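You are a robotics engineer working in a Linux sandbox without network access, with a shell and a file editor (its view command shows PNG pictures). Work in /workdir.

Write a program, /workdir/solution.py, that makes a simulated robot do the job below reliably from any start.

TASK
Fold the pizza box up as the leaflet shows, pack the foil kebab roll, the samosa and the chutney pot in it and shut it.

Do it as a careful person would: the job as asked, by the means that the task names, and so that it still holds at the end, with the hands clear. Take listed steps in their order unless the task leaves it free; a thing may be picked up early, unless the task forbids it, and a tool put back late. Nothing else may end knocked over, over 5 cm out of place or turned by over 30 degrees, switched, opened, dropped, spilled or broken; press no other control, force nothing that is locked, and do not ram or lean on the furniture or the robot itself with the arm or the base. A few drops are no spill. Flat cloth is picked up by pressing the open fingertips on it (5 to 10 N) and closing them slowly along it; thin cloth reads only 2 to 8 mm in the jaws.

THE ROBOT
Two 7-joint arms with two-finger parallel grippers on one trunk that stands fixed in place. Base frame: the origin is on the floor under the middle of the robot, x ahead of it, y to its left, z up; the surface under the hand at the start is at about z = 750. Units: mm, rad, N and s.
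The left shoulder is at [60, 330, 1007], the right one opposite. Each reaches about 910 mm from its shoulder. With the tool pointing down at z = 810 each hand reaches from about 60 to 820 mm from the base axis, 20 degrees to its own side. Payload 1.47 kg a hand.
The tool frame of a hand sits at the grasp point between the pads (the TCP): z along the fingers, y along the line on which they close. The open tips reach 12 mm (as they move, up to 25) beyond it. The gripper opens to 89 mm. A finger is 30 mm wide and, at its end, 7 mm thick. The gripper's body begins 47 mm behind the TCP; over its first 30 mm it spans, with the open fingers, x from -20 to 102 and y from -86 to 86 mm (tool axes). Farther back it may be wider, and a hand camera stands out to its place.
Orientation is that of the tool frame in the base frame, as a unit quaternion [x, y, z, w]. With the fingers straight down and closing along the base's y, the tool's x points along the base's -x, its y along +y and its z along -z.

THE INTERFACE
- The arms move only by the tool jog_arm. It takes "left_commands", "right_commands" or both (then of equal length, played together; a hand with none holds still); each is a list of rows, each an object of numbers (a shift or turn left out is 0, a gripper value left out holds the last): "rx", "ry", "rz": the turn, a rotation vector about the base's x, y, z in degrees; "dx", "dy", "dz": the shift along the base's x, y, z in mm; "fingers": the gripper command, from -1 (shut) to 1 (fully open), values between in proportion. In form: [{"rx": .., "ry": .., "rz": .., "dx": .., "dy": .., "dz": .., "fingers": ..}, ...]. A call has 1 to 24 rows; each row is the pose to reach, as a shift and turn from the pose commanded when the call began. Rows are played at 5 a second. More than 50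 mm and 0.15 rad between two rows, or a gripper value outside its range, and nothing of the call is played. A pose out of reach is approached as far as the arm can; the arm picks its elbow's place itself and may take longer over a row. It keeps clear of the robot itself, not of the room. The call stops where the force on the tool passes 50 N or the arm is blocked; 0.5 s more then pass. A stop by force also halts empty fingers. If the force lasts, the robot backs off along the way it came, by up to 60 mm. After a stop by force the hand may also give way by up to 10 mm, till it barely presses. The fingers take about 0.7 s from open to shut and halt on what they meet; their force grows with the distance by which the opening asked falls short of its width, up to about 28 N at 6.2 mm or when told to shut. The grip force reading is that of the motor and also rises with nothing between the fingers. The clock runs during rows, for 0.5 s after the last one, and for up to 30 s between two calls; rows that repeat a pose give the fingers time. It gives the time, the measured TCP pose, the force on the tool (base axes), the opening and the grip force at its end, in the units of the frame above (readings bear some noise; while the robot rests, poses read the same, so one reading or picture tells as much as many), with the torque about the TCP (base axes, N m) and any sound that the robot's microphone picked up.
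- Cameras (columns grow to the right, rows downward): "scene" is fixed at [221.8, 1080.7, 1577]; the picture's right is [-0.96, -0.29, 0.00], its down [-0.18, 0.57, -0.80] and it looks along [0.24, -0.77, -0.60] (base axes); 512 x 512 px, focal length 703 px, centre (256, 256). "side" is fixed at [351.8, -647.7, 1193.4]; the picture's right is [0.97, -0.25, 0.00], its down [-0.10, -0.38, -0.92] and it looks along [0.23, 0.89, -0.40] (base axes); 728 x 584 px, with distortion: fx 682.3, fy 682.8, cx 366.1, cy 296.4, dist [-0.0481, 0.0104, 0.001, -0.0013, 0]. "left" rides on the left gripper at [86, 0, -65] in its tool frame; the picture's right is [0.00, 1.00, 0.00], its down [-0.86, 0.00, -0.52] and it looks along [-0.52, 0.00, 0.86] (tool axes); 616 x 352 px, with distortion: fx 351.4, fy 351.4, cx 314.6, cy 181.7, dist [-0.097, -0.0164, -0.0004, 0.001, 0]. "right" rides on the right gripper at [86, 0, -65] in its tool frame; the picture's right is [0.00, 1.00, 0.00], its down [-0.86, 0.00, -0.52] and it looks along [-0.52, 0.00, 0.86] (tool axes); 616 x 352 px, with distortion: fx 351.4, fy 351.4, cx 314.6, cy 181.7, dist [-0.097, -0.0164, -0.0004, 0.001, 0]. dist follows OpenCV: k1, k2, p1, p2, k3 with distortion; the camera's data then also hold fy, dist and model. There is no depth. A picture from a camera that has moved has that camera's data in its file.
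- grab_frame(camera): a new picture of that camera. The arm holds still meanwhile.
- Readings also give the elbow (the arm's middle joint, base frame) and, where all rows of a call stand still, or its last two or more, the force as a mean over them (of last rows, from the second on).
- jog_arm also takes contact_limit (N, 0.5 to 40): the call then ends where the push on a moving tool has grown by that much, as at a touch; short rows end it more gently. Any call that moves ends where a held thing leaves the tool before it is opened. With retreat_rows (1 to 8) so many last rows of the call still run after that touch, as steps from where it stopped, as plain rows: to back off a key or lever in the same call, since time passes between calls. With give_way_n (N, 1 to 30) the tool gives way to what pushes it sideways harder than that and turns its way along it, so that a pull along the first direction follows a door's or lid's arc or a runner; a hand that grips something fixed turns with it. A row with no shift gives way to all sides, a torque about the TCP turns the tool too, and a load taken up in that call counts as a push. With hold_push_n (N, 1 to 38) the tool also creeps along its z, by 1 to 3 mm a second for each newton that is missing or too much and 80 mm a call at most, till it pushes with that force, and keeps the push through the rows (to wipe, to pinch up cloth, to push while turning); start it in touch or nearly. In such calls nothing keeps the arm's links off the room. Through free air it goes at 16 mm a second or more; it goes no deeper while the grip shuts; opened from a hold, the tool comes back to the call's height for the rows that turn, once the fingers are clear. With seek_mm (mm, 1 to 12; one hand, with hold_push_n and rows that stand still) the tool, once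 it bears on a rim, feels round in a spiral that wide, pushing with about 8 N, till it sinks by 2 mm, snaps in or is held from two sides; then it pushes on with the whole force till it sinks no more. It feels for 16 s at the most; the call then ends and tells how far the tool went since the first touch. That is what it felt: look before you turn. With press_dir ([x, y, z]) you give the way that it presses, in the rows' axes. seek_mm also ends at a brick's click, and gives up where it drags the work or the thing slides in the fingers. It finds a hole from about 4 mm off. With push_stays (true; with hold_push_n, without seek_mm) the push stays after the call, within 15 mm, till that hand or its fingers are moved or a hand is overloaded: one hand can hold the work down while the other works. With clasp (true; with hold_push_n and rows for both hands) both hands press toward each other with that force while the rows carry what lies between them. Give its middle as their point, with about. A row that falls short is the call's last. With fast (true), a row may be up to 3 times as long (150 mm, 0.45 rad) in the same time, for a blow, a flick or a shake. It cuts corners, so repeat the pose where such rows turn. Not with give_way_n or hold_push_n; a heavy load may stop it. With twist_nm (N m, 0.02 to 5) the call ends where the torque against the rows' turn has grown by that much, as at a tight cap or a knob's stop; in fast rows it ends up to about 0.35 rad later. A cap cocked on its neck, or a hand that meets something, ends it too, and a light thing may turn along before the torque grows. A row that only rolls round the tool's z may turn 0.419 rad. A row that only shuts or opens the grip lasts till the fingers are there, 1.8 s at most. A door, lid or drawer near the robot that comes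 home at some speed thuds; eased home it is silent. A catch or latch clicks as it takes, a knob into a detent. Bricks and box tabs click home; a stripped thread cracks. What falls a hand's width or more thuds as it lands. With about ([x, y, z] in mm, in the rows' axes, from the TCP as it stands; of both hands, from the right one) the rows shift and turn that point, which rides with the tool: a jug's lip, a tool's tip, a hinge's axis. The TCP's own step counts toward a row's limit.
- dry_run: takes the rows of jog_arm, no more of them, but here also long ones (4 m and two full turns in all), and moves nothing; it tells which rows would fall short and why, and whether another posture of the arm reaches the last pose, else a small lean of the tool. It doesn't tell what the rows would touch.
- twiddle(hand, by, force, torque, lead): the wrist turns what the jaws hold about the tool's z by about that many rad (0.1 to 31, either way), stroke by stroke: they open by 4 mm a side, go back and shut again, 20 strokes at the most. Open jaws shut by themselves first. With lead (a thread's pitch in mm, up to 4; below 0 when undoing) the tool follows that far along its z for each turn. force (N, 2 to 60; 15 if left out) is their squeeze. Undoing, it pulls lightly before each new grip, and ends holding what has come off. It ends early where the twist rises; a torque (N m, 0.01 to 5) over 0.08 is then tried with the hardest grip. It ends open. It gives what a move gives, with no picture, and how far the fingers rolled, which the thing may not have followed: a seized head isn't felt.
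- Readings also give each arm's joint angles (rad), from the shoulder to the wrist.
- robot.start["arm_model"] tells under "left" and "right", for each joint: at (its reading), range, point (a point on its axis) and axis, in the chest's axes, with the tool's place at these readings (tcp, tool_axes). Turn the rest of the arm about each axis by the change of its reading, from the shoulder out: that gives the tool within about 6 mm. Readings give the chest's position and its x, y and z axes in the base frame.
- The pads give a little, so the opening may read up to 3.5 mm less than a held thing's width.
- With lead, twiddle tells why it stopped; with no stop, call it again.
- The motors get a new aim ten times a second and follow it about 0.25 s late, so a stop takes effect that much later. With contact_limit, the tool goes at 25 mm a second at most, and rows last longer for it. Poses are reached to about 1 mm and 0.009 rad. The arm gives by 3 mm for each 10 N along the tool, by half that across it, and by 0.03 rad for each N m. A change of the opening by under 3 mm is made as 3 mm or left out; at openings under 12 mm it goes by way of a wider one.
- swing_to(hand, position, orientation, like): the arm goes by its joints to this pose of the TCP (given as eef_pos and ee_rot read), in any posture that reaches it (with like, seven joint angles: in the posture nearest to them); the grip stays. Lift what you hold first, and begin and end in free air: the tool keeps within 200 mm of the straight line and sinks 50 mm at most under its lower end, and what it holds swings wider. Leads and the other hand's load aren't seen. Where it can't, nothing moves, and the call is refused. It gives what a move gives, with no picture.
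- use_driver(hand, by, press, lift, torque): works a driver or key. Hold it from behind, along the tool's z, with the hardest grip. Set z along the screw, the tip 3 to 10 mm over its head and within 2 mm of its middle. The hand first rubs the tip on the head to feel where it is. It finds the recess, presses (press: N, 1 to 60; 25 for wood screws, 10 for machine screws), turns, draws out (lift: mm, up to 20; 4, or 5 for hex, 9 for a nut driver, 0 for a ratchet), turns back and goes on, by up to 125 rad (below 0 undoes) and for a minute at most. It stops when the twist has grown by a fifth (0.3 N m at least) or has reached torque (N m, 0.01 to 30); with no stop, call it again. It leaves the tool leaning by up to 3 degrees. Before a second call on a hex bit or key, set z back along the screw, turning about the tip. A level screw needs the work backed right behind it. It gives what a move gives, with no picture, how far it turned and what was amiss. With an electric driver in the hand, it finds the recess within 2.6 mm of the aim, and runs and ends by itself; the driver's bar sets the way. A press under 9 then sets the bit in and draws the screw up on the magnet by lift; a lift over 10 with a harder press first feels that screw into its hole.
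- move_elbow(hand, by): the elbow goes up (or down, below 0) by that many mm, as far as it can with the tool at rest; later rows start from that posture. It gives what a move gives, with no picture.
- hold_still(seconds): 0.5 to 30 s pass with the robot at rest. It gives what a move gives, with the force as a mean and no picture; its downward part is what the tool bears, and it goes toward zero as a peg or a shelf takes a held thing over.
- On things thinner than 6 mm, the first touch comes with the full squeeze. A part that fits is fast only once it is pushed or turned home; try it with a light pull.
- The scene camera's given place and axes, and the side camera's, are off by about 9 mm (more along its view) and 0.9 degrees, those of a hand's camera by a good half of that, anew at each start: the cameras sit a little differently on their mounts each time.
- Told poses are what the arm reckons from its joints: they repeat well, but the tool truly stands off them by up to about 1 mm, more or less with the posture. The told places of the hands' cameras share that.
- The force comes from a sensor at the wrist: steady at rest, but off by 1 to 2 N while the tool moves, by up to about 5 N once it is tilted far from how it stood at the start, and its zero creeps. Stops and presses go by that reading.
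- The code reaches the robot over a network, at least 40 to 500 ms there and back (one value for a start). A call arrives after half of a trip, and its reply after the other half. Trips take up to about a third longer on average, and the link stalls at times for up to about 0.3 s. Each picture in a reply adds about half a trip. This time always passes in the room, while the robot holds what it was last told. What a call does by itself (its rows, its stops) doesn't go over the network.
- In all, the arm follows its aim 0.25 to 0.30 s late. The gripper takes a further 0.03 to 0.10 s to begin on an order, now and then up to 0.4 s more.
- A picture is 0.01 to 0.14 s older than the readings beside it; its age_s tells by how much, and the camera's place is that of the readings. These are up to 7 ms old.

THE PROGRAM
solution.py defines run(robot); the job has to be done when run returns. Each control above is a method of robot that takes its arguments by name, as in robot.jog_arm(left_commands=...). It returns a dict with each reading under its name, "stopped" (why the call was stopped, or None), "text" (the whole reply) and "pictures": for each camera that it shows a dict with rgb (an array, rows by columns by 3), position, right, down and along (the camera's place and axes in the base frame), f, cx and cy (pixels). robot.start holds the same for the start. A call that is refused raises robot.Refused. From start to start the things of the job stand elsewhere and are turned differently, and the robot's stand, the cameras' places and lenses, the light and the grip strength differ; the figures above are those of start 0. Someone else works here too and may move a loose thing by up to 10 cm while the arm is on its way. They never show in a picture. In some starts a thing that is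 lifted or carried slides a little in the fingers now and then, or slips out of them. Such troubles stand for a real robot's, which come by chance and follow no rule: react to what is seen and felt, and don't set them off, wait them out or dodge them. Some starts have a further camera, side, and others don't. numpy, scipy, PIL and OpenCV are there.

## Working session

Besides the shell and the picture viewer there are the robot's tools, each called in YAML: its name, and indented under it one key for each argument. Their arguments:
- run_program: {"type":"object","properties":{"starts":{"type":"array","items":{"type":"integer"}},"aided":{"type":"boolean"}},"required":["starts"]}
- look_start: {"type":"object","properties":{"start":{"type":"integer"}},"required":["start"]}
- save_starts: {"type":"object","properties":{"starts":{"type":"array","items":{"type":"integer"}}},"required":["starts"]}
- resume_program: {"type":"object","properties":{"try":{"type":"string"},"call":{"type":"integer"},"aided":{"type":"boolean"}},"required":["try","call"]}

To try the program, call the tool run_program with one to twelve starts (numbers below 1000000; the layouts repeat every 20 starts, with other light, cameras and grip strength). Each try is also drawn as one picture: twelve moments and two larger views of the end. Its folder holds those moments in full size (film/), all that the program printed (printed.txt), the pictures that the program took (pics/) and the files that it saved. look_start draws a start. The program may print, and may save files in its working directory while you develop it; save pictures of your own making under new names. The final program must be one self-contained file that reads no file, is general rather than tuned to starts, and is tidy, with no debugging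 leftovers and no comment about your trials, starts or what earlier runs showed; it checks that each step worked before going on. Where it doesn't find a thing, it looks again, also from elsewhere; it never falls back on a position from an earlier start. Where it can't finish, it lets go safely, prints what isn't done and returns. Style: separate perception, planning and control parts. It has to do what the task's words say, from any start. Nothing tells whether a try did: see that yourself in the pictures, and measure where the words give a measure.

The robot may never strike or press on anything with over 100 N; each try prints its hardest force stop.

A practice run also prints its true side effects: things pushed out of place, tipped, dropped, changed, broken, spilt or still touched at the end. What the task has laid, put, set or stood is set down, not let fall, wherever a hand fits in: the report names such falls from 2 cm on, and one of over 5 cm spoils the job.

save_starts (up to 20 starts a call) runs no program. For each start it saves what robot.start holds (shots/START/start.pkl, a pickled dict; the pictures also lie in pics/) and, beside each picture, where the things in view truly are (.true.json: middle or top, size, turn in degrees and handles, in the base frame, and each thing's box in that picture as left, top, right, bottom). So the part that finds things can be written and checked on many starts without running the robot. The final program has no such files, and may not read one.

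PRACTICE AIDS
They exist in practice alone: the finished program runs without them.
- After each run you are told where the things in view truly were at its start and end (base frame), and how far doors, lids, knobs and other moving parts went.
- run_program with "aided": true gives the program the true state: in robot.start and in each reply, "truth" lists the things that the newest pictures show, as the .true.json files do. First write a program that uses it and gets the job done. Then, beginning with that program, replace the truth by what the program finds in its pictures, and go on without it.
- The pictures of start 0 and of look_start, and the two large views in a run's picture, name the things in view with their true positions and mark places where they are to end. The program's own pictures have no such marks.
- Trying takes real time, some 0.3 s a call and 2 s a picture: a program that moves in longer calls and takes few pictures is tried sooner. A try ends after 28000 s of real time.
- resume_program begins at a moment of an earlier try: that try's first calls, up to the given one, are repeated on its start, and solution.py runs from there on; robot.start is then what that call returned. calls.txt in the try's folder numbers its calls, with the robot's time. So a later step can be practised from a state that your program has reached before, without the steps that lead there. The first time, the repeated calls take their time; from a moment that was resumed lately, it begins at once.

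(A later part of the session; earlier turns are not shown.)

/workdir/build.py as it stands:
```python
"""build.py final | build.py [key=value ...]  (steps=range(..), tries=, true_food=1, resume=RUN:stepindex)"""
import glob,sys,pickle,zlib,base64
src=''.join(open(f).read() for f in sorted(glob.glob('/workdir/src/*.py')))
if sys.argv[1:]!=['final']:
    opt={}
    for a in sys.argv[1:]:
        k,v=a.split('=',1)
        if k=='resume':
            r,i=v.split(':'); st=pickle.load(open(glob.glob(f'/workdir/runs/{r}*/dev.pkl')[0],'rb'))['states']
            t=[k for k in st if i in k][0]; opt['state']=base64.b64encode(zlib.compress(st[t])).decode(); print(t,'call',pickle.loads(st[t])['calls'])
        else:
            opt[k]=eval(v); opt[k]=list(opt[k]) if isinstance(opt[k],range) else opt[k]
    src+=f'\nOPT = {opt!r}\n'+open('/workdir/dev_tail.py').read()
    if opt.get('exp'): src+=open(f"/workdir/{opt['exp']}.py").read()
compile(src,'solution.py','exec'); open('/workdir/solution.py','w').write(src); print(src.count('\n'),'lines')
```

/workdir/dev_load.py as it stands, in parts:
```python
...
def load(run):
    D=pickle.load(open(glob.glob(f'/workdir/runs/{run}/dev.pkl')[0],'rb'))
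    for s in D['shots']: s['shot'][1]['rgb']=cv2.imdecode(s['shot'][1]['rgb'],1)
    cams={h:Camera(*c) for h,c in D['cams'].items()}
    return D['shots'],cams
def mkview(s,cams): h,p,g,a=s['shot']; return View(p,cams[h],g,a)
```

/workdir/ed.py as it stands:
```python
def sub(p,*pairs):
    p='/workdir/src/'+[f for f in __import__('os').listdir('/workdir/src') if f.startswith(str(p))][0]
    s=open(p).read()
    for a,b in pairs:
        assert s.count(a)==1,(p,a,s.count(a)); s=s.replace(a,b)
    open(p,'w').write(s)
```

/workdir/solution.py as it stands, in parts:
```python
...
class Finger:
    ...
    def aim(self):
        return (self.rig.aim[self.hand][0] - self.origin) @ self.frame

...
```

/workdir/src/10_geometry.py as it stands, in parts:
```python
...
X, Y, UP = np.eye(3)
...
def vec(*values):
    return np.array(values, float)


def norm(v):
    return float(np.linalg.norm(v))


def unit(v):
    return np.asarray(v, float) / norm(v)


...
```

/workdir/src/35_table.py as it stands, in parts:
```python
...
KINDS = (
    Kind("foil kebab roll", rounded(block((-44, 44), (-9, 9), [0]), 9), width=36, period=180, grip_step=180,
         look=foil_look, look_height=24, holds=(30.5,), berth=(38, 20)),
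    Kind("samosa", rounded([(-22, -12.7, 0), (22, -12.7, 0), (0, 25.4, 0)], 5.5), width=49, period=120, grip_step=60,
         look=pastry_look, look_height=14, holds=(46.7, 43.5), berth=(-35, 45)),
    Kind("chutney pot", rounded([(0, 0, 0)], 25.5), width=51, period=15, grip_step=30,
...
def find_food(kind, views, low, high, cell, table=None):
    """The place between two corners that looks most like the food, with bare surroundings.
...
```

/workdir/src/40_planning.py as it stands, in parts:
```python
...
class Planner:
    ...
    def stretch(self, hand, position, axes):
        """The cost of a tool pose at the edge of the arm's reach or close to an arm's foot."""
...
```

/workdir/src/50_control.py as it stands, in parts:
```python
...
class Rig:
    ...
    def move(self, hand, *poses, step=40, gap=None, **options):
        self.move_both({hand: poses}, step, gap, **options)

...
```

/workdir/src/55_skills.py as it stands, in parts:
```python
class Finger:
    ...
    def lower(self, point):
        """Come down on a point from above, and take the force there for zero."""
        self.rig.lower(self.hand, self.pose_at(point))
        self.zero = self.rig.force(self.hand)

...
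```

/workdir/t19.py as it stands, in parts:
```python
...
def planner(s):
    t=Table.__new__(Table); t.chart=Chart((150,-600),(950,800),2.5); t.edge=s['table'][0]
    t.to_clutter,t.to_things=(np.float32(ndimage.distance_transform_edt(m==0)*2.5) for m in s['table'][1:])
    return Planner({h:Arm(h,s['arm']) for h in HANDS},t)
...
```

```bash
cd /workdir && sed -n '/^def find_food/,$p' src/35_table.py; cat > t26.py <<'E'
from dev_load import *
from t19 import planner
import time
def one(d):
    shots,cams=load(d[5:]); D=pickle.load(open(d+'/dev.pkl','rb')); out=[]; n=0; t0=time.time()
    for i,s in enumerate(shots):
        if not s['step'].startswith(('fold','stand','raise')): continue
        pic=s['shot'][1]
        if pic['position'][2]>1120: continue
        T=planner(pickle.loads(D['states'][s['step']])).table; v=mkview(s,cams); n+=1
        near=vec(*pic['position'])-86*unit(vec(*pic['along'])*[-1,-1,0])
        for k in KINDS:
            f=find_food(k,[v],near[:2]-90,near[:2]+90,2.5,T); t=s['truth'].get(k.name)
            err=norm(f.centre[:2]-t['centre'][:2])
            if f.score>0.22 and err>15 or (err<15 and np.abs(vec(*t['centre'][:2])-near[:2]).max()<80): out.append(f"{i}:{s['step'][5:16]}:{k.name[:4]} {f.score:.2f} e{err:.0f}")
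    return f"{d[5:]} {n} {(time.time()-t0)/n:.2f}s "+'; '.join(out)
if __name__=='__main__':
    from multiprocessing import Pool
    print('\n'.join(Pool(6).map(one,sorted(glob.glob('runs/071_start*')))))
E
python3 t26.py | cut -c1-700
```

```text
def find_food(kind, views, low, high, cell, table=None):
    """The place between two corners that looks most like the food, with bare surroundings.

    Of several views, three have to agree for a full score. A table's clutter is left out.
    """
    margin = 76
    chart = Chart(np.subtract(low, margin), np.add(high, margin), cell)
    seen = [chart.of(view, cv2.erode(view.seen, np.ones((5, 5))), kind.look_height) for view in views]
    look = sum(kind.look(chart, view, kind.look_height) * mask for view, mask in zip(views, seen))
    look = np.float32(look / np.maximum(sum(seen), min(len(views), 3)))
    if table:
        look *= table.chart.read(table.to_clutter, chart.xy) > 0
    reach = int(margin / cell) - 1
    best = Food(kind, vec(0, 0, TABLE), 0, -1)
    for yaw in np.arange(0, kind.period, 15 if kind.period <= 15 else 1.5 * cell):
        body = np.zeros((2 * reach + 1,) * 2, np.uint8)
        corners = (kind.outline @ turn(UP, yaw).T)[:, 1::-1] / cell + reach
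        cv2.fillConvexPoly(body, np.int32(np.round(corners * 8)), 1, shift=3)
        away = ndimage.distance_transform_edt(body == 0) * cell
        ring = (away > 2) & (away < 14)
        score = cv2.matchTemplate(look, np.float32(body / body.sum() - ring / ring.sum()), cv2.TM_CCORR)
        if score.max() > best.score:
            row, column = np.unravel_index(score.argmax(), score.shape)
            best = Food(kind, vec(*chart.xy[row + reach, column + reach], TABLE), float(yaw), float(score.max()))
    return best

071_start40 39 0.30s 11:the other s:foil 0.30 e419; 12:the other s:foil 0.29 e428; 19:the back ea:foil 0.30 e429; 20:the back ea:foil 0.25 e480; 24:the front e:foil 0.28 e504; 25:the front e:foil 0.30 e505; 26: the front :foil 0.30 e427; 27: the front :foil 0.28 e428; 32: the front :foil 0.26 e263; 33:the lid's r:foil 0.28 e432; 34:the lid's r:foil 0.25 e443; 35:the lid's r:samo 0.65 e3; 36:the lid's r:samo 0.64 e2; 37:the lid's r:samo 0.68 e2
071_start41 39 0.35s 11:the other s:foil 0.26 e380; 12:the other s:foil 0.23 e384; 13:the other s:foil 0.48 e33; 14:the other s:foil 0.54 e33; 15:the other s:foil 0.49 e33; 19:the back ea:foil 0.32 e444; 20:the back ea:foil 0.36 e444; 26: the front :foil 0.23 e361; 28: the front :foil 0.27 e63; 29: the front :foil 0.30 e63; 32: the front :foil 0.27 e164; 33:the lid's r:foil 0.22 e384; 34:the lid's r:samo 0.27 e343; 35:the lid's r:samo 0.77 e8; 36:the lid's r:samo 0.75 e7; 37:the lid's r:samo 0.77 e6; 38:the lid's f:foil 0.28 e486; 39:the lid's f:foil 0.29 e483; 40:the lid's f:foil 0.30 e483
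071_start42 39 0.31s 11:the other s:foil 0.32 e376; 12:the other s:foil 0.27 e445; 13:the other s:samo 0.62 e8; 14:the other s:samo 0.60 e6; 15:the other s:samo 0.60 e7; 19:the back ea:foil 0.26 e559; 20:the back ea:foil 0.28 e501; 22:the front e:foil 0.24 e152; 24:the front e:foil 0.27 e456; 25:the front e:foil 0.30 e397; 26: the front :foil 0.29 e425; 27: the front :foil 0.27 e433; 33:the lid's r:foil 0.28 e433; 34:the lid's r:foil 0.25 e418; 35:the lid's r:samo 0.32 e2; 36:the lid's r:samo 0.30 e7; 37:the lid's r:samo 0.28 e2
071_start45 41 0.22s 8:one side up:foil 0.29 e435; 9:one side up:foil 0.28 e434; 10:one side up:foil 0.22 e435; 11:the other s:foil 0.26 e402; 12:the other s:foil 0.27 e473; 15:the other s:foil 0.26 e168; 15:the other s:samo 0.24 e225; 19:the back ea:foil 0.29 e513; 20:the back ea:foil 0.27 e516; 21:the front e:foil 0.28 e474; 22:the front e:foil 0.27 e473; 26:the front e:foil 0.25 e496; 27:the front e:foil 0.30 e427; 28: the front :foil 0.29 e443; 29: the front :foil 0.26 e481; 32: the front :foil 0.25 e407; 33: the front :foil 0.25 e408; 35:the lid's r:foil 0.29 e475; 36:the lid's r:foil 0.23 e461; 36:the lid's r:samo 0.24 e350; 40:the lid's f:foil 0.33 e575; 41:the lid's f:foil 0.33 e575;
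071_start49 43 0.31s 8:one side up:foil 0.23 e427; 9:one side up:foil 0.25 e428; 16:one side up:foil 0.23 e427; 17:one side up:foil 0.25 e430; 25:one side up:foil 0.22 e436; 27:the other s:foil 0.29 e375; 28:the other s:foil 0.31 e411; 35:the back ea:foil 0.24 e487; 36:the back ea:foil 0.28 e479; 40:the front e:foil 0.25 e405; 41:the front e:foil 0.32 e405; 42: the front :foil 0.25 e453; 43: the front :foil 0.27 e407; 48: the front :foil 0.23 e364; 49:the lid's r:foil 0.27 e408; 50:the lid's r:foil 0.25 e425; 51:the lid's r:foil 0.22 e346; 52:the lid's r:foil 0.23 e346; 53:the lid's r:foil 0.24 e347; 54:the lid's f:foil 0.26 e499; 55:the lid's f:foil 0.28 e499; 56:the lid's f:foil 0.30 e466
071_start51 44 0.32s 8:one side up:samo 0.86 e7; 9:one side up:foil 0.25 e240; 9:one side up:samo 0.86 e7; 10:one side up:samo 0.87 e7; 12:the other s:foil 0.35 e70; 21:the other s:foil 0.23 e385; 28:the other s:foil 0.37 e69; 29:the other s:foil 0.26 e78; 35:the back ea:samo 0.32 e15; 36:the back ea:foil 0.25 e456; 37:the back ea:foil 0.27 e454; 38:the front e:foil 0.73 e3; 39:the front e:chut 0.30 e16; 40:the front e:foil 0.72 e4; 43: the front :foil 0.22 e381; 45: the front :foil 0.30 e72; 46: the front :foil 0.30 e75; 49: the front :foil 0.36 e205; 50:the lid's r:foil 0.22 e381; 55:the lid's f:foil 0.23 e445; 56:the lid's f:foil 0.22 e443; 61: the lid:samo 0.87 e6; 62: the lid:samo 0.88 
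071_start53 39 0.23s 8:one side up:foil 0.26 e447; 9:one side up:foil 0.26 e448; 10:one side up:foil 0.23 e439; 11:the other s:foil 0.23 e392; 12:the other s:foil 0.31 e462; 19:the back ea:foil 0.33 e577; 20:the back ea:foil 0.34 e576; 24:the front e:foil 0.25 e485; 25:the front e:foil 0.30 e415; 26: the front :foil 0.33 e457; 27: the front :foil 0.29 e462; 33:the lid's r:foil 0.30 e460; 34:the lid's r:foil 0.25 e423; 35:the lid's r:samo 0.22 e17; 40:the lid's f:foil 0.22 e516
071_start55 39 0.27s 11:the other s:foil 0.30 e387; 12:the other s:foil 0.26 e420; 15:the other s:foil 0.33 e117; 19:the back ea:foil 0.29 e473; 20:the back ea:foil 0.29 e479; 21:the front e:foil 0.27 e115; 22:the front e:foil 0.26 e124; 24:the front e:foil 0.26 e428; 25:the front e:foil 0.29 e419; 26: the front :foil 0.22 e410; 27: the front :foil 0.25 e417; 33:the lid's r:foil 0.26 e417; 34:the lid's r:foil 0.25 e423
071_start56 39 0.23s 8:one side up:foil 0.23 e435; 9:one side up:foil 0.25 e436; 10:one side up:foil 0.24 e418; 11:the other s:foil 0.25 e387; 12:the other s:foil 0.34 e429; 15:the other s:foil 0.29 e120; 16:the back ea:samo 0.30 e19; 17:the back ea:samo 0.30 e19; 18:the back ea:samo 0.33 e18; 19:the back ea:foil 0.28 e460; 20:the back ea:foil 0.32 e490; 23:the front e:foil 0.22 e54; 24:the front e:foil 0.28 e406; 25:the front e:foil 0.27 e412; 26: the front :foil 0.32 e430; 27: the front :foil 0.35 e429; 32: the front :foil 0.26 e222; 33:the lid's r:foil 0.34 e429; 34:the lid's r:foil 0.28 e448; 39:the lid's f:foil 0.23 e462
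071_start57 39 0.22s 8:one side up:foil 0.23 e405; 9:one side up:foil 0.23 e405; 10:one side up:foil 0.23 e403; 11:the other s:foil 0.25 e371; 12:the other s:foil 0.31 e415; 15:the other s:foil 0.23 e126; 19:the back ea:foil 0.31 e461; 20:the back ea:foil 0.34 e453; 21:the front e:foil 0.25 e151; 22:the front e:foil 0.26 e151; 23:the front e:foil 0.23 e59; 24:the front e:foil 0.23 e472; 25:the front e:foil 0.22 e404; 26: the front :foil 0.23 e419; 26: the front :samo 0.31 e321; 27: the front :foil 0.27 e418; 27: the front :samo 0.37 e323; 32: the front :foil 0.30 e229; 32: the front :samo 0.22 e375; 33:the lid's r:foil 0.29 e418; 33:the lid's r:samo 0.41 e321; 34:the lid's r:foil 0.30 e415; 
071_start58 45 0.21s 8:one side up:foil 0.27 e424; 9:one side up:foil 0.27 e421; 10:one side up:foil 0.26 e423; 11:the other s:foil 0.26 e380; 12:the other s:foil 0.28 e448; 21:the other s:foil 0.28 e445; 22:the other s:foil 0.31 e470; 23:the other s:samo 0.86 e4; 24:the other s:samo 0.86 e4; 25:the other s:samo 0.85 e5; 26:the back ea:foil 0.31 e470; 27:the back ea:foil 0.32 e449; 28:the back ea:samo 0.37 e27; 29:the back ea:samo 0.38 e27; 30:the back ea:samo 0.38 e27; 31:the back ea:foil 0.26 e600; 32:the back ea:foil 0.28 e597; 36:the front e:foil 0.28 e466; 37:the front e:foil 0.36 e411; 38: the front :foil 0.24 e449; 39: the front :foil 0.29 e447; 40: the front :samo 0.39 e19; 41: the f
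071_start59 39 0.22s 11:the other s:foil 0.31 e414; 12:the other s:foil 0.32 e433; 16:the back ea:samo 0.59 e5; 17:the back ea:samo 0.59 e5; 18:the back ea:samo 0.58 e4; 19:the back ea:foil 0.27 e430; 20:the back ea:foil 0.24 e435; 24:the front e:foil 0.33 e486; 25:the front e:foil 0.39 e485; 26: the front :foil 0.31 e434; 27: the front :foil 0.31 e434; 32: the front :foil 0.29 e257; 33:the lid's r:foil 0.31 e433; 34:the lid's r:foil 0.27 e438; 35:the lid's r:foil 0.25 e34; 35:the lid's r:samo 0.84 e5; 36:the lid's r:foil 0.26 e35; 36:the lid's r:samo 0.83 e4; 37:the lid's r:foil 0.31 e31; 37:the lid's r:samo 0.85 e5; 44: the lid:foil 0.24 e40; 45: the lid:foil 0.23 e40
```

```bash
cd /workdir && python3 - <<'E'
from ed import sub
sub('50',('''    def lower(self, hand, pose, way=UP):
        """Come in on a pose from the given way, and stop at any touch over the last stretch."""
        position, axes = pose
        height = (self.aim[hand][0] - position) @ way / (way @ way)
        self.move(hand, (position + way * height, axes), (position + way * min(height, 90), axes))
        self.move(hand, pose, step=15, contact_limit=7)
''','''    def lower(self, hand, pose):
        """Come down on a pose ever more slowly, and stop at any touch over the last stretch."""
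        position, axes = pose
        top, near, close = ((position + UP * min(self.aim[hand][0][2] - position[2], height), axes)
                            for height in (np.inf, 90, 32))
        self.move(hand, top, near)
        self.move(hand, close, step=15, contact_limit=7)
        self.move(hand, pose, step=2.5, contact_limit=6)
'''))
E
grep -n "\.lower(" src/*.py | cut -c1-120; python3 build.py tries=3
```

```text
src/55_skills.py:32:        self.rig.lower(self.hand, self.pose_at(point))
src/55_skills.py:218:        finger.lower((0, 0, 62))
src/60_job.py:71:        rig.lower(low.hand, low.pose(self.box))
src/60_job.py:102:        rig.lower(pin.hand, pin.at_height(CARD + 3).pose(self.box))
src/60_job.py:126:        finger.lower((length + 6, 0, 6))
src/60_job.py:160:            rig.lower(hand, *poses(first, clear=8))
src/60_job.py:204:        finger.lower((FRONT_LENGTH + 6, 0, 6))
2063 lines
```

run_program:
  starts: [43,44,46,47,48,50,52,54,61,71,69,76]
  aided: true

```text
start 43: the program ran to its end; ended at 1068 s after 610 calls; force stops 1, the hardest at 50 N; side effects: none; picture: runs/075_start43/film.png
truly, at the start (base frame, mm): pizza box middle [467.0, 147.0, 751.0], turned 5.0 degrees; foil kebab roll middle [679.0, 23.0, 764.0], turned -110.0 degrees; pizza box inside top [467.0, 149.0, 753.0], turned 5.0 degrees; samosa middle [681.0, 179.0, 764.0], turned -5.0 degrees; chutney pot middle [599.0, -90.0, 764.0], turned -178.0 degrees; pizza box back wall middle [456.0, 270.0, 751.0], turned to 0.0 degrees (shut 90.0, open 0.0); pizza box lid middle [445.0, 388.0, 751.0], turned to 0.0 degrees (shut 90.0, open 0.0); pizza box left back ear middle [338.0, 259.0, 751.0], turned to 0.0 degrees (shut 90.0, open 0.0); pizza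 box left lid wing middle [337.0, 381.0, 751.0], turned to 0.0 degrees (shut 90.0, open 0.0); pizza box right back ear middle [574.0, 280.0, 751.0], turned to 0.0 degrees (shut 90.0, open 0.0); pizza box right lid wing middle [552.0, 401.0, 751.0], turned to 0.0 degrees (shut 90.0, open 0.0); pizza box left side middle [349.0, 137.0, 751.0], turned to 0.0 degrees (shut 90.0, open 0.0); pizza box left front ear middle [361.0, 15.0, 751.0], turned to 0.0 degrees (shut 90.0, open 0.0); pizza box lid flap middle [435.0, 501.0, 751.0], turned to 0.0 degrees (shut 90.0, open 0.0); pizza box inner wall middle [484.0, -34.0, 751.0], turned to -0.0 degrees (shut 90.0, open 0.0); toothpick holder middle [379.0, -211.0, 764.0], turned -46.0 degrees
truly, at the end (base frame, mm): pizza box middle [422.0, -48.0, 751.0], turned 12.0 degrees; foil kebab roll middle [456.0, -19.0, 767.0], turned -79.0 degrees; pizza box inside top [422.0, -46.0, 753.0], turned 12.0 degrees; samosa middle [374.0, -10.0, 767.0], turned 102.0 degrees; chutney pot middle [393.0, -77.0, 767.0], turned 134.0 degrees; holder cap middle [354.0, -234.0, 764.0], turned -49.0 degrees; pizza box wall top middle [442.0, -139.0, 804.0], turned to 93.5 degrees (shut 90.0, open 0.0); toothpick holder middle [379.0, -211.0, 764.0], turned -46.0 degrees; jug lid middle [582.0, -452.0, 970.0], turned 28.0 degrees; pizza box left front ear middle [381.0, -152.0, 778.0], turned to 89.6 degrees (shut 90.0, open 0.0); curry plate middle [396.0, -367.0, 764.0], turned -50.0 degrees; pizza box front wall middle [443.0, -143.0, 778.0], turned to 89.5 degrees (shut 90.0, open 0.0); pizza box inner wall middle [441.0, -136.0, 778.0], turned to 85.7 degrees (shut 90.0, open 0.0); pizza box lid flap middle [440.0, -129.0, 779.0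], turned to 99.2 degrees (shut 90.0, open 0.0); pizza box left lid wing middle [336.0, -65.0, 781.0], turned to 88.0 degrees (shut 90.0, open 0.0); pizza box left side middle [333.0, -67.0, 778.0], turned to 89.6 degrees (shut 90.0, open 0.0)
truly, parts that move: pizza box back wall turns from 90 (shut) to 0 (open) degrees: 0 at the start, -0.2 to 90.5 on the way, 90.5 at the end; pizza box lid turns from 90 (shut) to 0 (open) degrees: 0 at the start, -1.2 to 90.8 on the way, 90.8 at the end; pizza box left back ear turns from 90 (shut) to 0 (open) degrees: 0 at the start, -72.7 to 150 on the way, 89.4 at the end; pizza box left lid wing turns from 90 (shut) to 0 (open) degrees: 0 at the start, 0 to 94.6 on the way, 88 at the end; pizza box right back ear turns from 90 (shut) to 0 (open) degrees: 0 at the start, -77 to 152 on the way, 90 at the end; pizza box right lid wing turns from 90 (shut) to 0 (open) degrees: 0 at the start, 0 to 96.5 on the way, 88 at the end; pizza box left side turns from 90 (shut) to 0 (open) degrees: 0 at the start, 0 to 159.3 on the way, 89.6 at the end; pizza box left front ear turns from 90 (shut) to 0 (open) degrees: 0 at the start, -72.7 to 154.1 on the way, 89.6 at the end
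Setback in the step 'fold the back ears in': stopped in row 11 (right hand): the force on the tool passed its limit at 50 N (the readings are from after the stop); the commanded pose is now the measured one
The box is packed and shut.

start 44: the program ran to its end; ended at 1062 s after 644 calls; force stops 0; side effects: none; picture: runs/075_start44/film.png
truly, at the start (base frame, mm): pizza box middle [477.0, 23.0, 751.0], turned 11.0 degrees; foil kebab roll middle [693.0, 51.0, 764.0], turned -76.0 degrees; pizza box inside top [477.0, 25.0, 753.0], turned 11.0 degrees; samosa middle [680.0, 164.0, 764.0], turned 103.0 degrees; chutney pot middle [665.0, -167.0, 764.0], turned 25.0 degrees; toothpick holder middle [379.0, -261.0, 764.0], turned -46.0 degrees; pizza box left front ear middle [384.0, -119.0, 751.0], turned to -0.0 degrees (shut 90.0, open 0.0); pizza box inner wall middle [511.0, -156.0, 751.0], turned to -0.0 degrees (shut 90.0, open 0.0); pizza box wall top middle [506.0, -127.0, 751.0], turned to -0.0 degrees (shut 90.0, open 0.0); holder cap middle [354.0, -284.0, 764.0], turned -49.0 degrees; pizza box front wall middle [500.0, -98.0, 751.0], turned to -0.0 degrees (shut 90.0, open 0.0); pizza box back wall middle [455.0, 144.0, 751.0], turned to 0.0 degrees (shut 90.0, open 0.0); pizza box lid middle [433.0, 260.0, 751.0], turned to 0.0 degrees (shut 90.0, open 0.0); pizza box left lid wing middle [326.0, 244.0, 751.0], turned to 0.0 degrees (shut 90.0, open 0.0); pizza box left back ear middle [339.0, 122.0, 751.0], turned to 0.0 degrees (shut 90.0, open 0.0); peach saucer middle [545.0, -295.0, 761.0], turned -90.0 degrees
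truly, at the end (base frame, mm): pizza box middle [412.0, -56.0, 751.0], turned 10.0 degrees; foil kebab roll middle [447.0, -32.0, 767.0], turned -81.0 degrees; pizza box inside top [412.0, -54.0, 753.0], turned 10.0 degrees; samosa middle [374.0, -20.0, 767.0], turned -139.0 degrees; chutney pot middle [381.0, -86.0, 767.0], turned -85.0 degrees; holder cap middle [354.0, -284.0, 764.0], turned -49.0 degrees; pizza box wall top middle [428.0, -148.0, 804.0], turned to 93.5 degrees (shut 90.0, open 0.0); toothpick holder middle [379.0, -261.0, 764.0], turned -46.0 degrees; pizza box left front ear middle [367.0, -159.0, 778.0], turned to 89.6 degrees (shut 90.0, open 0.0); pizza box front wall middle [429.0, -152.0, 778.0], turned to 89.5 degrees (shut 90.0, open 0.0); pizza box inner wall middle [427.0, -144.0, 778.0], turned to 85.8 degrees (shut 90.0, open 0.0); pizza box lid flap middle [426.0, -138.0, 776.0], turned to 96.0 degrees (shut 90.0, open 0.0); curry plate middle [396.0, -417.0, 764.0], turned -50.0 degrees; jug lid middle [582.0, -502.0, 970.0], turned 28.0 degrees; pizza box left lid wing middle [325.0, -69.0, 780.0], turned to 88.0 degrees (shut 90.0, open 0.0); pizza box left side middle [322.0, -72.0, 778.0], turned to 89.6 degrees (shut 90.0, open 0.0)
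truly, parts that move: pizza box left front ear turns from 90 (shut) to 0 (open) degrees: -0 at the start, -76.1 to 152.6 on the way, 89.6 at the end; pizza box inner wall turns from 90 (shut) to 0 (open) degrees: -0 at the start, -0 to 109.2 on the way, 85.8 at the end; pizza box wall top turns from 90 (shut) to 0 (open) degrees: -0 at the start, -0 to 97.8 on the way, 93.5 at the end; pizza box front wall turns from 90 (shut) to 0 (open) degrees: -0 at the start, -0 to 90.6 on the way, 89.5 at the end; pizza box back wall turns from 90 (shut) to 0 (open) degrees: 0 at the start, -0.3 to 90.4 on the way, 90.4 at the end; pizza box lid turns from 90 (shut) to 0 (open) degrees: 0 at the start, -1.4 to 91.7 on the way, 91.7 at the end; pizza box left lid wing turns from 90 (shut) to 0 (open) degrees: 0 at the start, 0 to 94.3 on the way, 88 at the end; pizza box left back ear turns from 90 (shut) to 0 (open) degrees: 0 at the start, -76.1 to 151.3 on the way, 90 at the end
Setback in the step 'fold the lid's left wing up': the finger slipped off the flap's end
Setback in the step 'pack the foil kebab roll': stopped in row 9 (left hand): the force on the tool changed by as much as was asked; the commanded pose now lies on the row's line, as far along as the tool got
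The box is packed and shut.

start 46: the program ran to its end; ended at 1052 s after 585 calls; force stops 0; side effects: none; picture: runs/075_start46/film.png
truly, at the start (base frame, mm): pizza box middle [527.0, 32.0, 751.0], turned 14.0 degrees; foil kebab roll middle [728.0, 12.0, 764.0], turned -98.0 degrees; pizza box inside top [527.0, 33.0, 753.0], turned 14.0 degrees; samosa middle [704.0, 226.0, 764.0], turned 115.0 degrees; chutney pot middle [712.0, -145.0, 764.0], turned -79.0 degrees; pizza box left front ear middle [441.0, -115.0, 751.0], turned to -0.0 degrees (shut 90.0, open 0.0); toothpick holder middle [429.0, -211.0, 764.0], turned -46.0 degrees; holder cap middle [404.0, -234.0, 764.0], turned -49.0 degrees; pizza box left side middle [412.0, 4.0, 751.0], turned to 0.0 degrees (shut 90.0, open 0.0); pizza box left lid wing middle [365.0, 244.0, 751.0], turned to 0.0 degrees (shut 90.0, open 0.0); pizza box lid middle [471.0, 266.0, 751.0], turned to 0.0 degrees (shut 90.0, open 0.0); pizza box left back ear middle [384.0, 123.0, 751.0], turned to 0.0 degrees (shut 90.0, open 0.0); pizza box back wall middle [498.0, 151.0, 751.0], turned to 0.0 degrees (shut 90.0, open 0.0); pizza box front wall middle [556.0, -88.0, 751.0], turned to -0.0 degrees (shut 90.0, open 0.0); pizza box wall top middle [563.0, -117.0, 751.0], turned to -0.0 degrees (shut 90.0, open 0.0); pizza box inner wall middle [570.0, -146.0, 751.0], turned to -0.0 degrees (shut 90.0, open 0.0)
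truly, at the end (base frame, mm): pizza box middle [471.0, 2.0, 751.0], turned 13.0 degrees; foil kebab roll middle [504.0, 30.0, 767.0], turned -76.0 degrees; pizza box inside top [471.0, 4.0, 753.0], turned 13.0 degrees; samosa middle [425.0, 33.0, 767.0], turned 164.0 degrees; chutney pot middle [445.0, -30.0, 767.0], turned -126.0 degrees; holder cap middle [404.0, -234.0, 764.0], turned -49.0 degrees; toothpick holder middle [429.0, -211.0, 764.0], turned -46.0 degrees; curry plate middle [446.0, -367.0, 764.0], turned -50.0 degrees; pizza box left front ear middle [433.0, -103.0, 778.0], turned to 89.6 degrees (shut 90.0, open 0.0); pizza box wall top middle [493.0, -89.0, 804.0], turned to 93.6 degrees (shut 90.0, open 0.0); pizza box front wall middle [494.0, -92.0, 778.0], turned to 89.5 degrees (shut 90.0, open 0.0); pizza box inner wall middle [492.0, -85.0, 778.0], turned to 85.6 degrees (shut 90.0, open 0.0); pizza box lid flap middle [491.0, -78.0, 778.0], turned to 99.6 degrees (shut 90.0, open 0.0); pizza box left lid wing middle [386.0, -17.0, 781.0], turned to 88.0 degrees (shut 90.0, open 0.0); pizza box left side middle [382.0, -19.0, 778.0], turned to 89.9 degrees (shut 90.0, open 0.0); pizza box left back ear middle [389.0, 78.0, 778.0], turned to 90.0 degrees (shut 90.0, open 0.0)
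truly, parts that move: pizza box left front ear turns from 90 (shut) to 0 (open) degrees: -0 at the start, -76.2 to 152.1 on the way, 89.6 at the end; pizza box left side turns from 90 (shut) to 0 (open) degrees: 0 at the start, 0 to 160.4 on the way, 89.9 at the end; pizza box left lid wing turns from 90 (shut) to 0 (open) degrees: 0 at the start, 0 to 95.3 on the way, 88 at the end; pizza box lid turns from 90 (shut) to 0 (open) degrees: 0 at the start, -1.3 to 91 on the way, 91 at the end; pizza box left back ear turns from 90 (shut) to 0 (open) degrees: 0 at the start, -76.2 to 154.9 on the way, 90 at the end; pizza box back wall turns from 90 (shut) to 0 (open) degrees: 0 at the start, -0.2 to 90.5 on the way, 90.5 at the end; pizza box front wall turns from 90 (shut) to 0 (open) degrees: -0 at the start, -0 to 90.6 on the way, 89.5 at the end; pizza box wall top turns from 90 (shut) to 0 (open) degrees: -0 at the start, -0 to 98 on the way, 93.6 at the end
The box is packed and shut.

start 47: the program ran to its end; ended at 1110 s after 625 calls; force stops 0; side effects: none; picture: runs/075_start47/film.png
truly, at the start (base frame, mm): pizza box middle [552.0, -64.0, 751.0], turned 18.0 degrees; foil kebab roll middle [738.0, -29.0, 764.0], turned -84.0 degrees; pizza box inside top [551.0, -62.0, 753.0], turned 18.0 degrees; samosa middle [740.0, 75.0, 764.0], turned 151.0 degrees; chutney pot middle [747.0, -170.0, 764.0], turned -68.0 degrees; toothpick holder middle [429.0, -311.0, 764.0], turned -46.0 degrees; pizza box left front ear middle [476.0, -217.0, 751.0], turned to -0.0 degrees (shut 90.0, open 0.0); pizza box lid middle [478.0, 166.0, 751.0], turned to 0.0 degrees (shut 90.0, open 0.0); holder cap middle [404.0, -334.0, 764.0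], turned -49.0 degrees; pizza box left lid wing middle [374.0, 136.0, 751.0], turned to 0.0 degrees (shut 90.0, open 0.0); pizza box left side middle [439.0, -100.0, 751.0], turned to 0.0 degrees (shut 90.0, open 0.0); pizza box back wall middle [514.0, 53.0, 751.0], turned to 0.0 degrees (shut 90.0, open 0.0); pizza box left back ear middle [402.0, 17.0, 751.0], turned to 0.0 degrees (shut 90.0, open 0.0); pizza box lid flap middle [444.0, 274.0, 751.0], turned to 0.0 degrees (shut 90.0, open 0.0); pizza box right lid wing middle [580.0, 202.0, 751.0], turned to 0.0 degrees (shut 90.0, open 0.0); pizza box front wall middle [589.0, -181.0, 751.0], turned to -0.0 degrees (shut 90.0, open 0.0)
truly, at the end (base frame, mm): pizza box middle [478.0, -18.0, 751.0], turned 16.0 degrees; foil kebab roll middle [509.0, 11.0, 767.0], turned -73.0 degrees; pizza box inside top [478.0, -16.0, 753.0], turned 16.0 degrees; samosa middle [427.0, 19.0, 767.0], turned 46.0 degrees; chutney pot middle [447.0, -51.0, 767.0], turned -81.0 degrees; holder cap middle [404.0, -334.0, 764.0], turned -49.0 degrees; toothpick holder middle [429.0, -311.0, 764.0], turned -46.0 degrees; pizza box left front ear middle [445.0, -125.0, 778.0], turned to 89.6 degrees (shut 90.0, open 0.0); pizza box wall top middle [505.0, -108.0, 804.0], turned to 93.5 degrees (shut 90.0, open 0.0); pizza box left side middle [390.0, -44.0, 778.0], turned to 89.7 degrees (shut 90.0, open 0.0); pizza box left lid wing middle [393.0, -41.0, 780.0], turned to 88.0 degrees (shut 90.0, open 0.0); pizza box front wall middle [505.0, -111.0, 778.0], turned to 89.5 degrees (shut 90.0, open 0.0); pizza box inner wall middle [503.0, -104.0, 778.0], turned to 85.7 degrees (shut 90.0, open 0.0); pizza box lid flap middle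 [501.0, -97.0, 776.0], turned to 99.2 degrees (shut 90.0, open 0.0); curry plate middle [446.0, -467.0, 764.0], turned -50.0 degrees; pizza box lid middle [477.0, -14.0, 801.0], turned to 91.6 degrees (shut 90.0, open 0.0)
truly, parts that move: pizza box left front ear turns from 90 (shut) to 0 (open) degrees: -0 at the start, -73.4 to 151.3 on the way, 89.6 at the end; pizza box lid turns from 90 (shut) to 0 (open) degrees: 0 at the start, -1.3 to 91.6 on the way, 91.6 at the end; pizza box left lid wing turns from 90 (shut) to 0 (open) degrees: 0 at the start, 0 to 95.2 on the way, 88 at the end; pizza box left side turns from 90 (shut) to 0 (open) degrees: 0 at the start, 0 to 159.5 on the way, 89.7 at the end; pizza box back wall turns from 90 (shut) to 0 (open) degrees: 0 at the start, -0.1 to 90.5 on the way, 90.5 at the end; pizza box left back ear turns from 90 (shut) to 0 (open) degrees: 0 at the start, -73.4 to 155.5 on the way, 90 at the end; pizza box lid flap turns from 90 (shut) to 0 (open) degrees: 0 at the start, 0 to 170.6 on the way, 99.2 at the end; pizza box right lid wing turns from 90 (shut) to 0 (open) degrees: 0 at the start, 0 to 96.7 on the way, 88 at the end
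Setback in the step 'pack the samosa': the samosa is not in the fingers
The box is packed and shut.

start 48: the program ran to its end; ended at 882 s after 484 calls; force stops 0; side effects: none; picture: runs/075_start48/film.png
truly, at the start (base frame, mm): pizza box middle [491.0, -8.0, 751.0], turned -5.0 degrees; foil kebab roll middle [718.0, 53.0, 764.0], turned -102.0 degrees; pizza box inside top [492.0, -6.0, 753.0], turned -5.0 degrees; samosa middle [730.0, 182.0, 764.0], turned -40.0 degrees; chutney pot middle [715.0, -194.0, 764.0], turned 100.0 degrees; pizza box left back ear middle [384.0, 124.0, 751.0], turned to 0.0 degrees (shut 90.0, open 0.0); pizza box left lid wing middle [405.0, 245.0, 751.0], turned to 0.0 degrees (shut 90.0, open 0.0); pizza box back wall middle [502.0, 115.0, 751.0], turned to 0.0 degrees (shut 90.0, open 0.0); pizza box lid middle [512.0, 232.0, 751.0], turned to 0.0 degrees (shut 90.0, open 0.0); toothpick holder middle [429.0, -261.0, 764.0], turned -46.0 degrees; holder cap middle [404.0, -284.0, 764.0], turned -49.0 degrees; pizza box inner wall middle [476.0, -190.0, 751.0], turned to -0.0 degrees (shut 90.0, open 0.0); pizza box wall top middle [478.0, -161.0, 751.0], turned to -0.0 degrees (shut 90.0, open 0.0); pizza box front wall middle [481.0, -131.0, 751.0], turned to -0.0 degrees (shut 90.0, open 0.0); pizza box left front ear middle [363.0, -120.0, 751.0], turned to -0.0 degrees (shut 90.0, open 0.0); pizza box left side middle [374.0, 2.0, 751.0], turned to 0.0 degrees (shut 90.0, open 0.0)
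truly, at the end (base frame, mm): pizza box middle [460.0, -52.0, 752.0], turned 0.0 degrees; foil kebab roll middle [718.0, 53.0, 764.0], turned -102.0 degrees; pizza box inside top [460.0, -50.0, 753.0], turned 0.0 degrees; samosa middle [730.0, 182.0, 764.0], turned -40.0 degrees; chutney pot middle [715.0, -194.0, 764.0], turned 100.0 degrees; holder cap middle [404.0, -284.0, 764.0], turned -49.0 degrees; pizza box wall top middle [460.0, -146.0, 804.0], turned to 93.7 degrees (shut 90.0, open 0.0); toothpick holder middle [429.0, -261.0, 764.0], turned -46.0 degrees; pizza box left front ear middle [398.0, -146.0, 778.0], turned to 89.6 degrees (shut 90.0, open 0.0); pizza box lid flap middle [457.0, 277.0, 773.0], turned to 99.1 degrees (shut 90.0, open 0.0); pizza box front wall middle [460.0, -149.0, 778.0], turned to 89.5 degrees (shut 90.0, open 0.0); pizza box inner wall middle [460.0, -142.0, 778.0], turned to 85.5 degrees (shut 90.0, open 0.0); pizza box left lid wing middle [350.0, 192.0, 752.0], turned to 0.3 degrees (shut 90.0, open 0.0); curry plate middle [446.0, -417.0, 764.0], turned -50.0 degrees; pizza box left side middle [368.0, -53.0, 778.0], turned to 89.9 degrees (shut 90.0, open 0.0); pizza box lid middle [458.0, 189.0, 751.0], turned to 0.1 degrees (shut 90.0, open 0.0)
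truly, parts that move: pizza box left back ear turns from 90 (shut) to 0 (open) degrees: 0 at the start, -75.6 to 152.8 on the way, 86.2 at the end; pizza box left lid wing turns from 90 (shut) to 0 (open) degrees: 0 at the start, 0 to 0.3 on the way, 0.3 at the end; pizza box back wall turns from 90 (shut) to 0 (open) degrees: 0 at the start, -0.1 to 0.3 on the way, -0.1 at the end; pizza box lid turns from 90 (shut) to 0 (open) degrees: 0 at the start, -0.3 to 0.1 on the way, 0.1 at the end; pizza box inner wall turns from 90 (shut) to 0 (open) degrees: -0 at the start, -0 to 109 on the way, 85.5 at the end; pizza box wall top turns from 90 (shut) to 0 (open) degrees: -0 at the start, -0 to 98 on the way, 93.7 at the end; pizza box front wall turns from 90 (shut) to 0 (open) degrees: -0 at the start, -0.1 to 90.6 on the way, 89.5 at the end; pizza box left front ear turns from 90 (shut) to 0 (open) degrees: -0 at the start, -75.7 to 153.3 on the way, 89.6 at the end
Setback in the step 'fold the lid's left wing up': the left hand fell short of its aim
Setback in the step 'fold the lid's left wing up': the left hand fell short of its aim
Setback in the step 'fold the lid's left wing up': the left hand fell short of its aim
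Not done: fold the lid's left wing up; raise the lid; pack the foil kebab roll; pack the samosa; pack the chutney pot; shut the lid

start 50: the program ran to its end; ended at 1083 s after 603 calls; force stops 0; side effects: none; picture: runs/075_start50/film.png
truly, at the start (base frame, mm): pizza box middle [530.0, 84.0, 751.0], turned 1.0 degrees; foil kebab roll middle [787.0, 88.0, 764.0], turned -109.0 degrees; pizza box inside top [530.0, 86.0, 753.0], turned 1.0 degrees; samosa middle [753.0, 244.0, 764.0], turned 109.0 degrees; chutney pot middle [777.0, -84.0, 764.0], turned -47.0 degrees; toothpick holder middle [479.0, -211.0, 764.0], turned -46.0 degrees; pizza box left front ear middle [415.0, -41.0, 751.0], turned to -0.0 degrees (shut 90.0, open 0.0); holder cap middle [454.0, -234.0, 764.0], turned -49.0 degrees; pizza box inner wall middle [534.0, -98.0, 751.0], turned to -0.0 degrees (shut 90.0, open 0.0); pizza box wall top middle [533.0, -69.0, 751.0], turned to -0.0 degrees (shut 90.0, open 0.0); pizza box front wall middle [533.0, -39.0, 751.0], turned to -0.0 degrees (shut 90.0, open 0.0); pizza box left back ear middle [410.0, 204.0, 751.0], turned to 0.0 degrees (shut 90.0, open 0.0); pizza box back wall middle [528.0, 207.0, 751.0], turned to 0.0 degrees (shut 90.0, open 0.0); pizza box left lid wing middle [418.0, 327.0, 751.0], turned to 0.0 degrees (shut 90.0, open 0.0); pizza box lid middle [526.0, 325.0, 751.0], turned to 0.0 degrees (shut 90.0, open 0.0); pizza box left side middle [412.0, 82.0, 751.0], turned to 0.0 degrees (shut 90.0, open 0.0)
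truly, at the end (base frame, mm): pizza box middle [534.0, 99.0, 751.0], turned 20.0 degrees; foil kebab roll middle [564.0, 129.0, 767.0], turned -70.0 degrees; pizza box inside top [533.0, 100.0, 753.0], turned 20.0 degrees; samosa middle [481.0, 133.0, 767.0], turned 50.0 degrees; chutney pot middle [507.0, 63.0, 767.0], turned -56.0 degrees; holder cap middle [454.0, -234.0, 764.0], turned -49.0 degrees; toothpick holder middle [479.0, -211.0, 764.0], turned -46.0 degrees; pizza box left back ear middle [443.0, 165.0, 778.0], turned to 90.0 degrees (shut 90.0, open 0.0); curry plate middle [496.0, -367.0, 764.0], turned -50.0 degrees; pizza box back wall middle [500.0, 189.0, 778.0], turned to 90.5 degrees (shut 90.0, open 0.0); pizza box right back ear middle [560.0, 208.0, 778.0], turned to 90.0 degrees (shut 90.0, open 0.0); jug lid middle [682.0, -452.0, 970.0], turned 28.0 degrees; pizza box lid middle [532.0, 103.0, 801.0], turned to 91.6 degrees (shut 90.0, open 0.0); pizza box left lid wing middle [451.0, 70.0, 780.0], turned to 88.0 degrees (shut 90.0, open 0.0); pizza box left side middle [448.0, 67.0, 778.0], turned to 89.9 degrees (shut 90.0, open 0.0); pizza box left front ear middle [508.0, -10.0, 778.0], turned to 89.6 degrees (shut 90.0, open 0.0)
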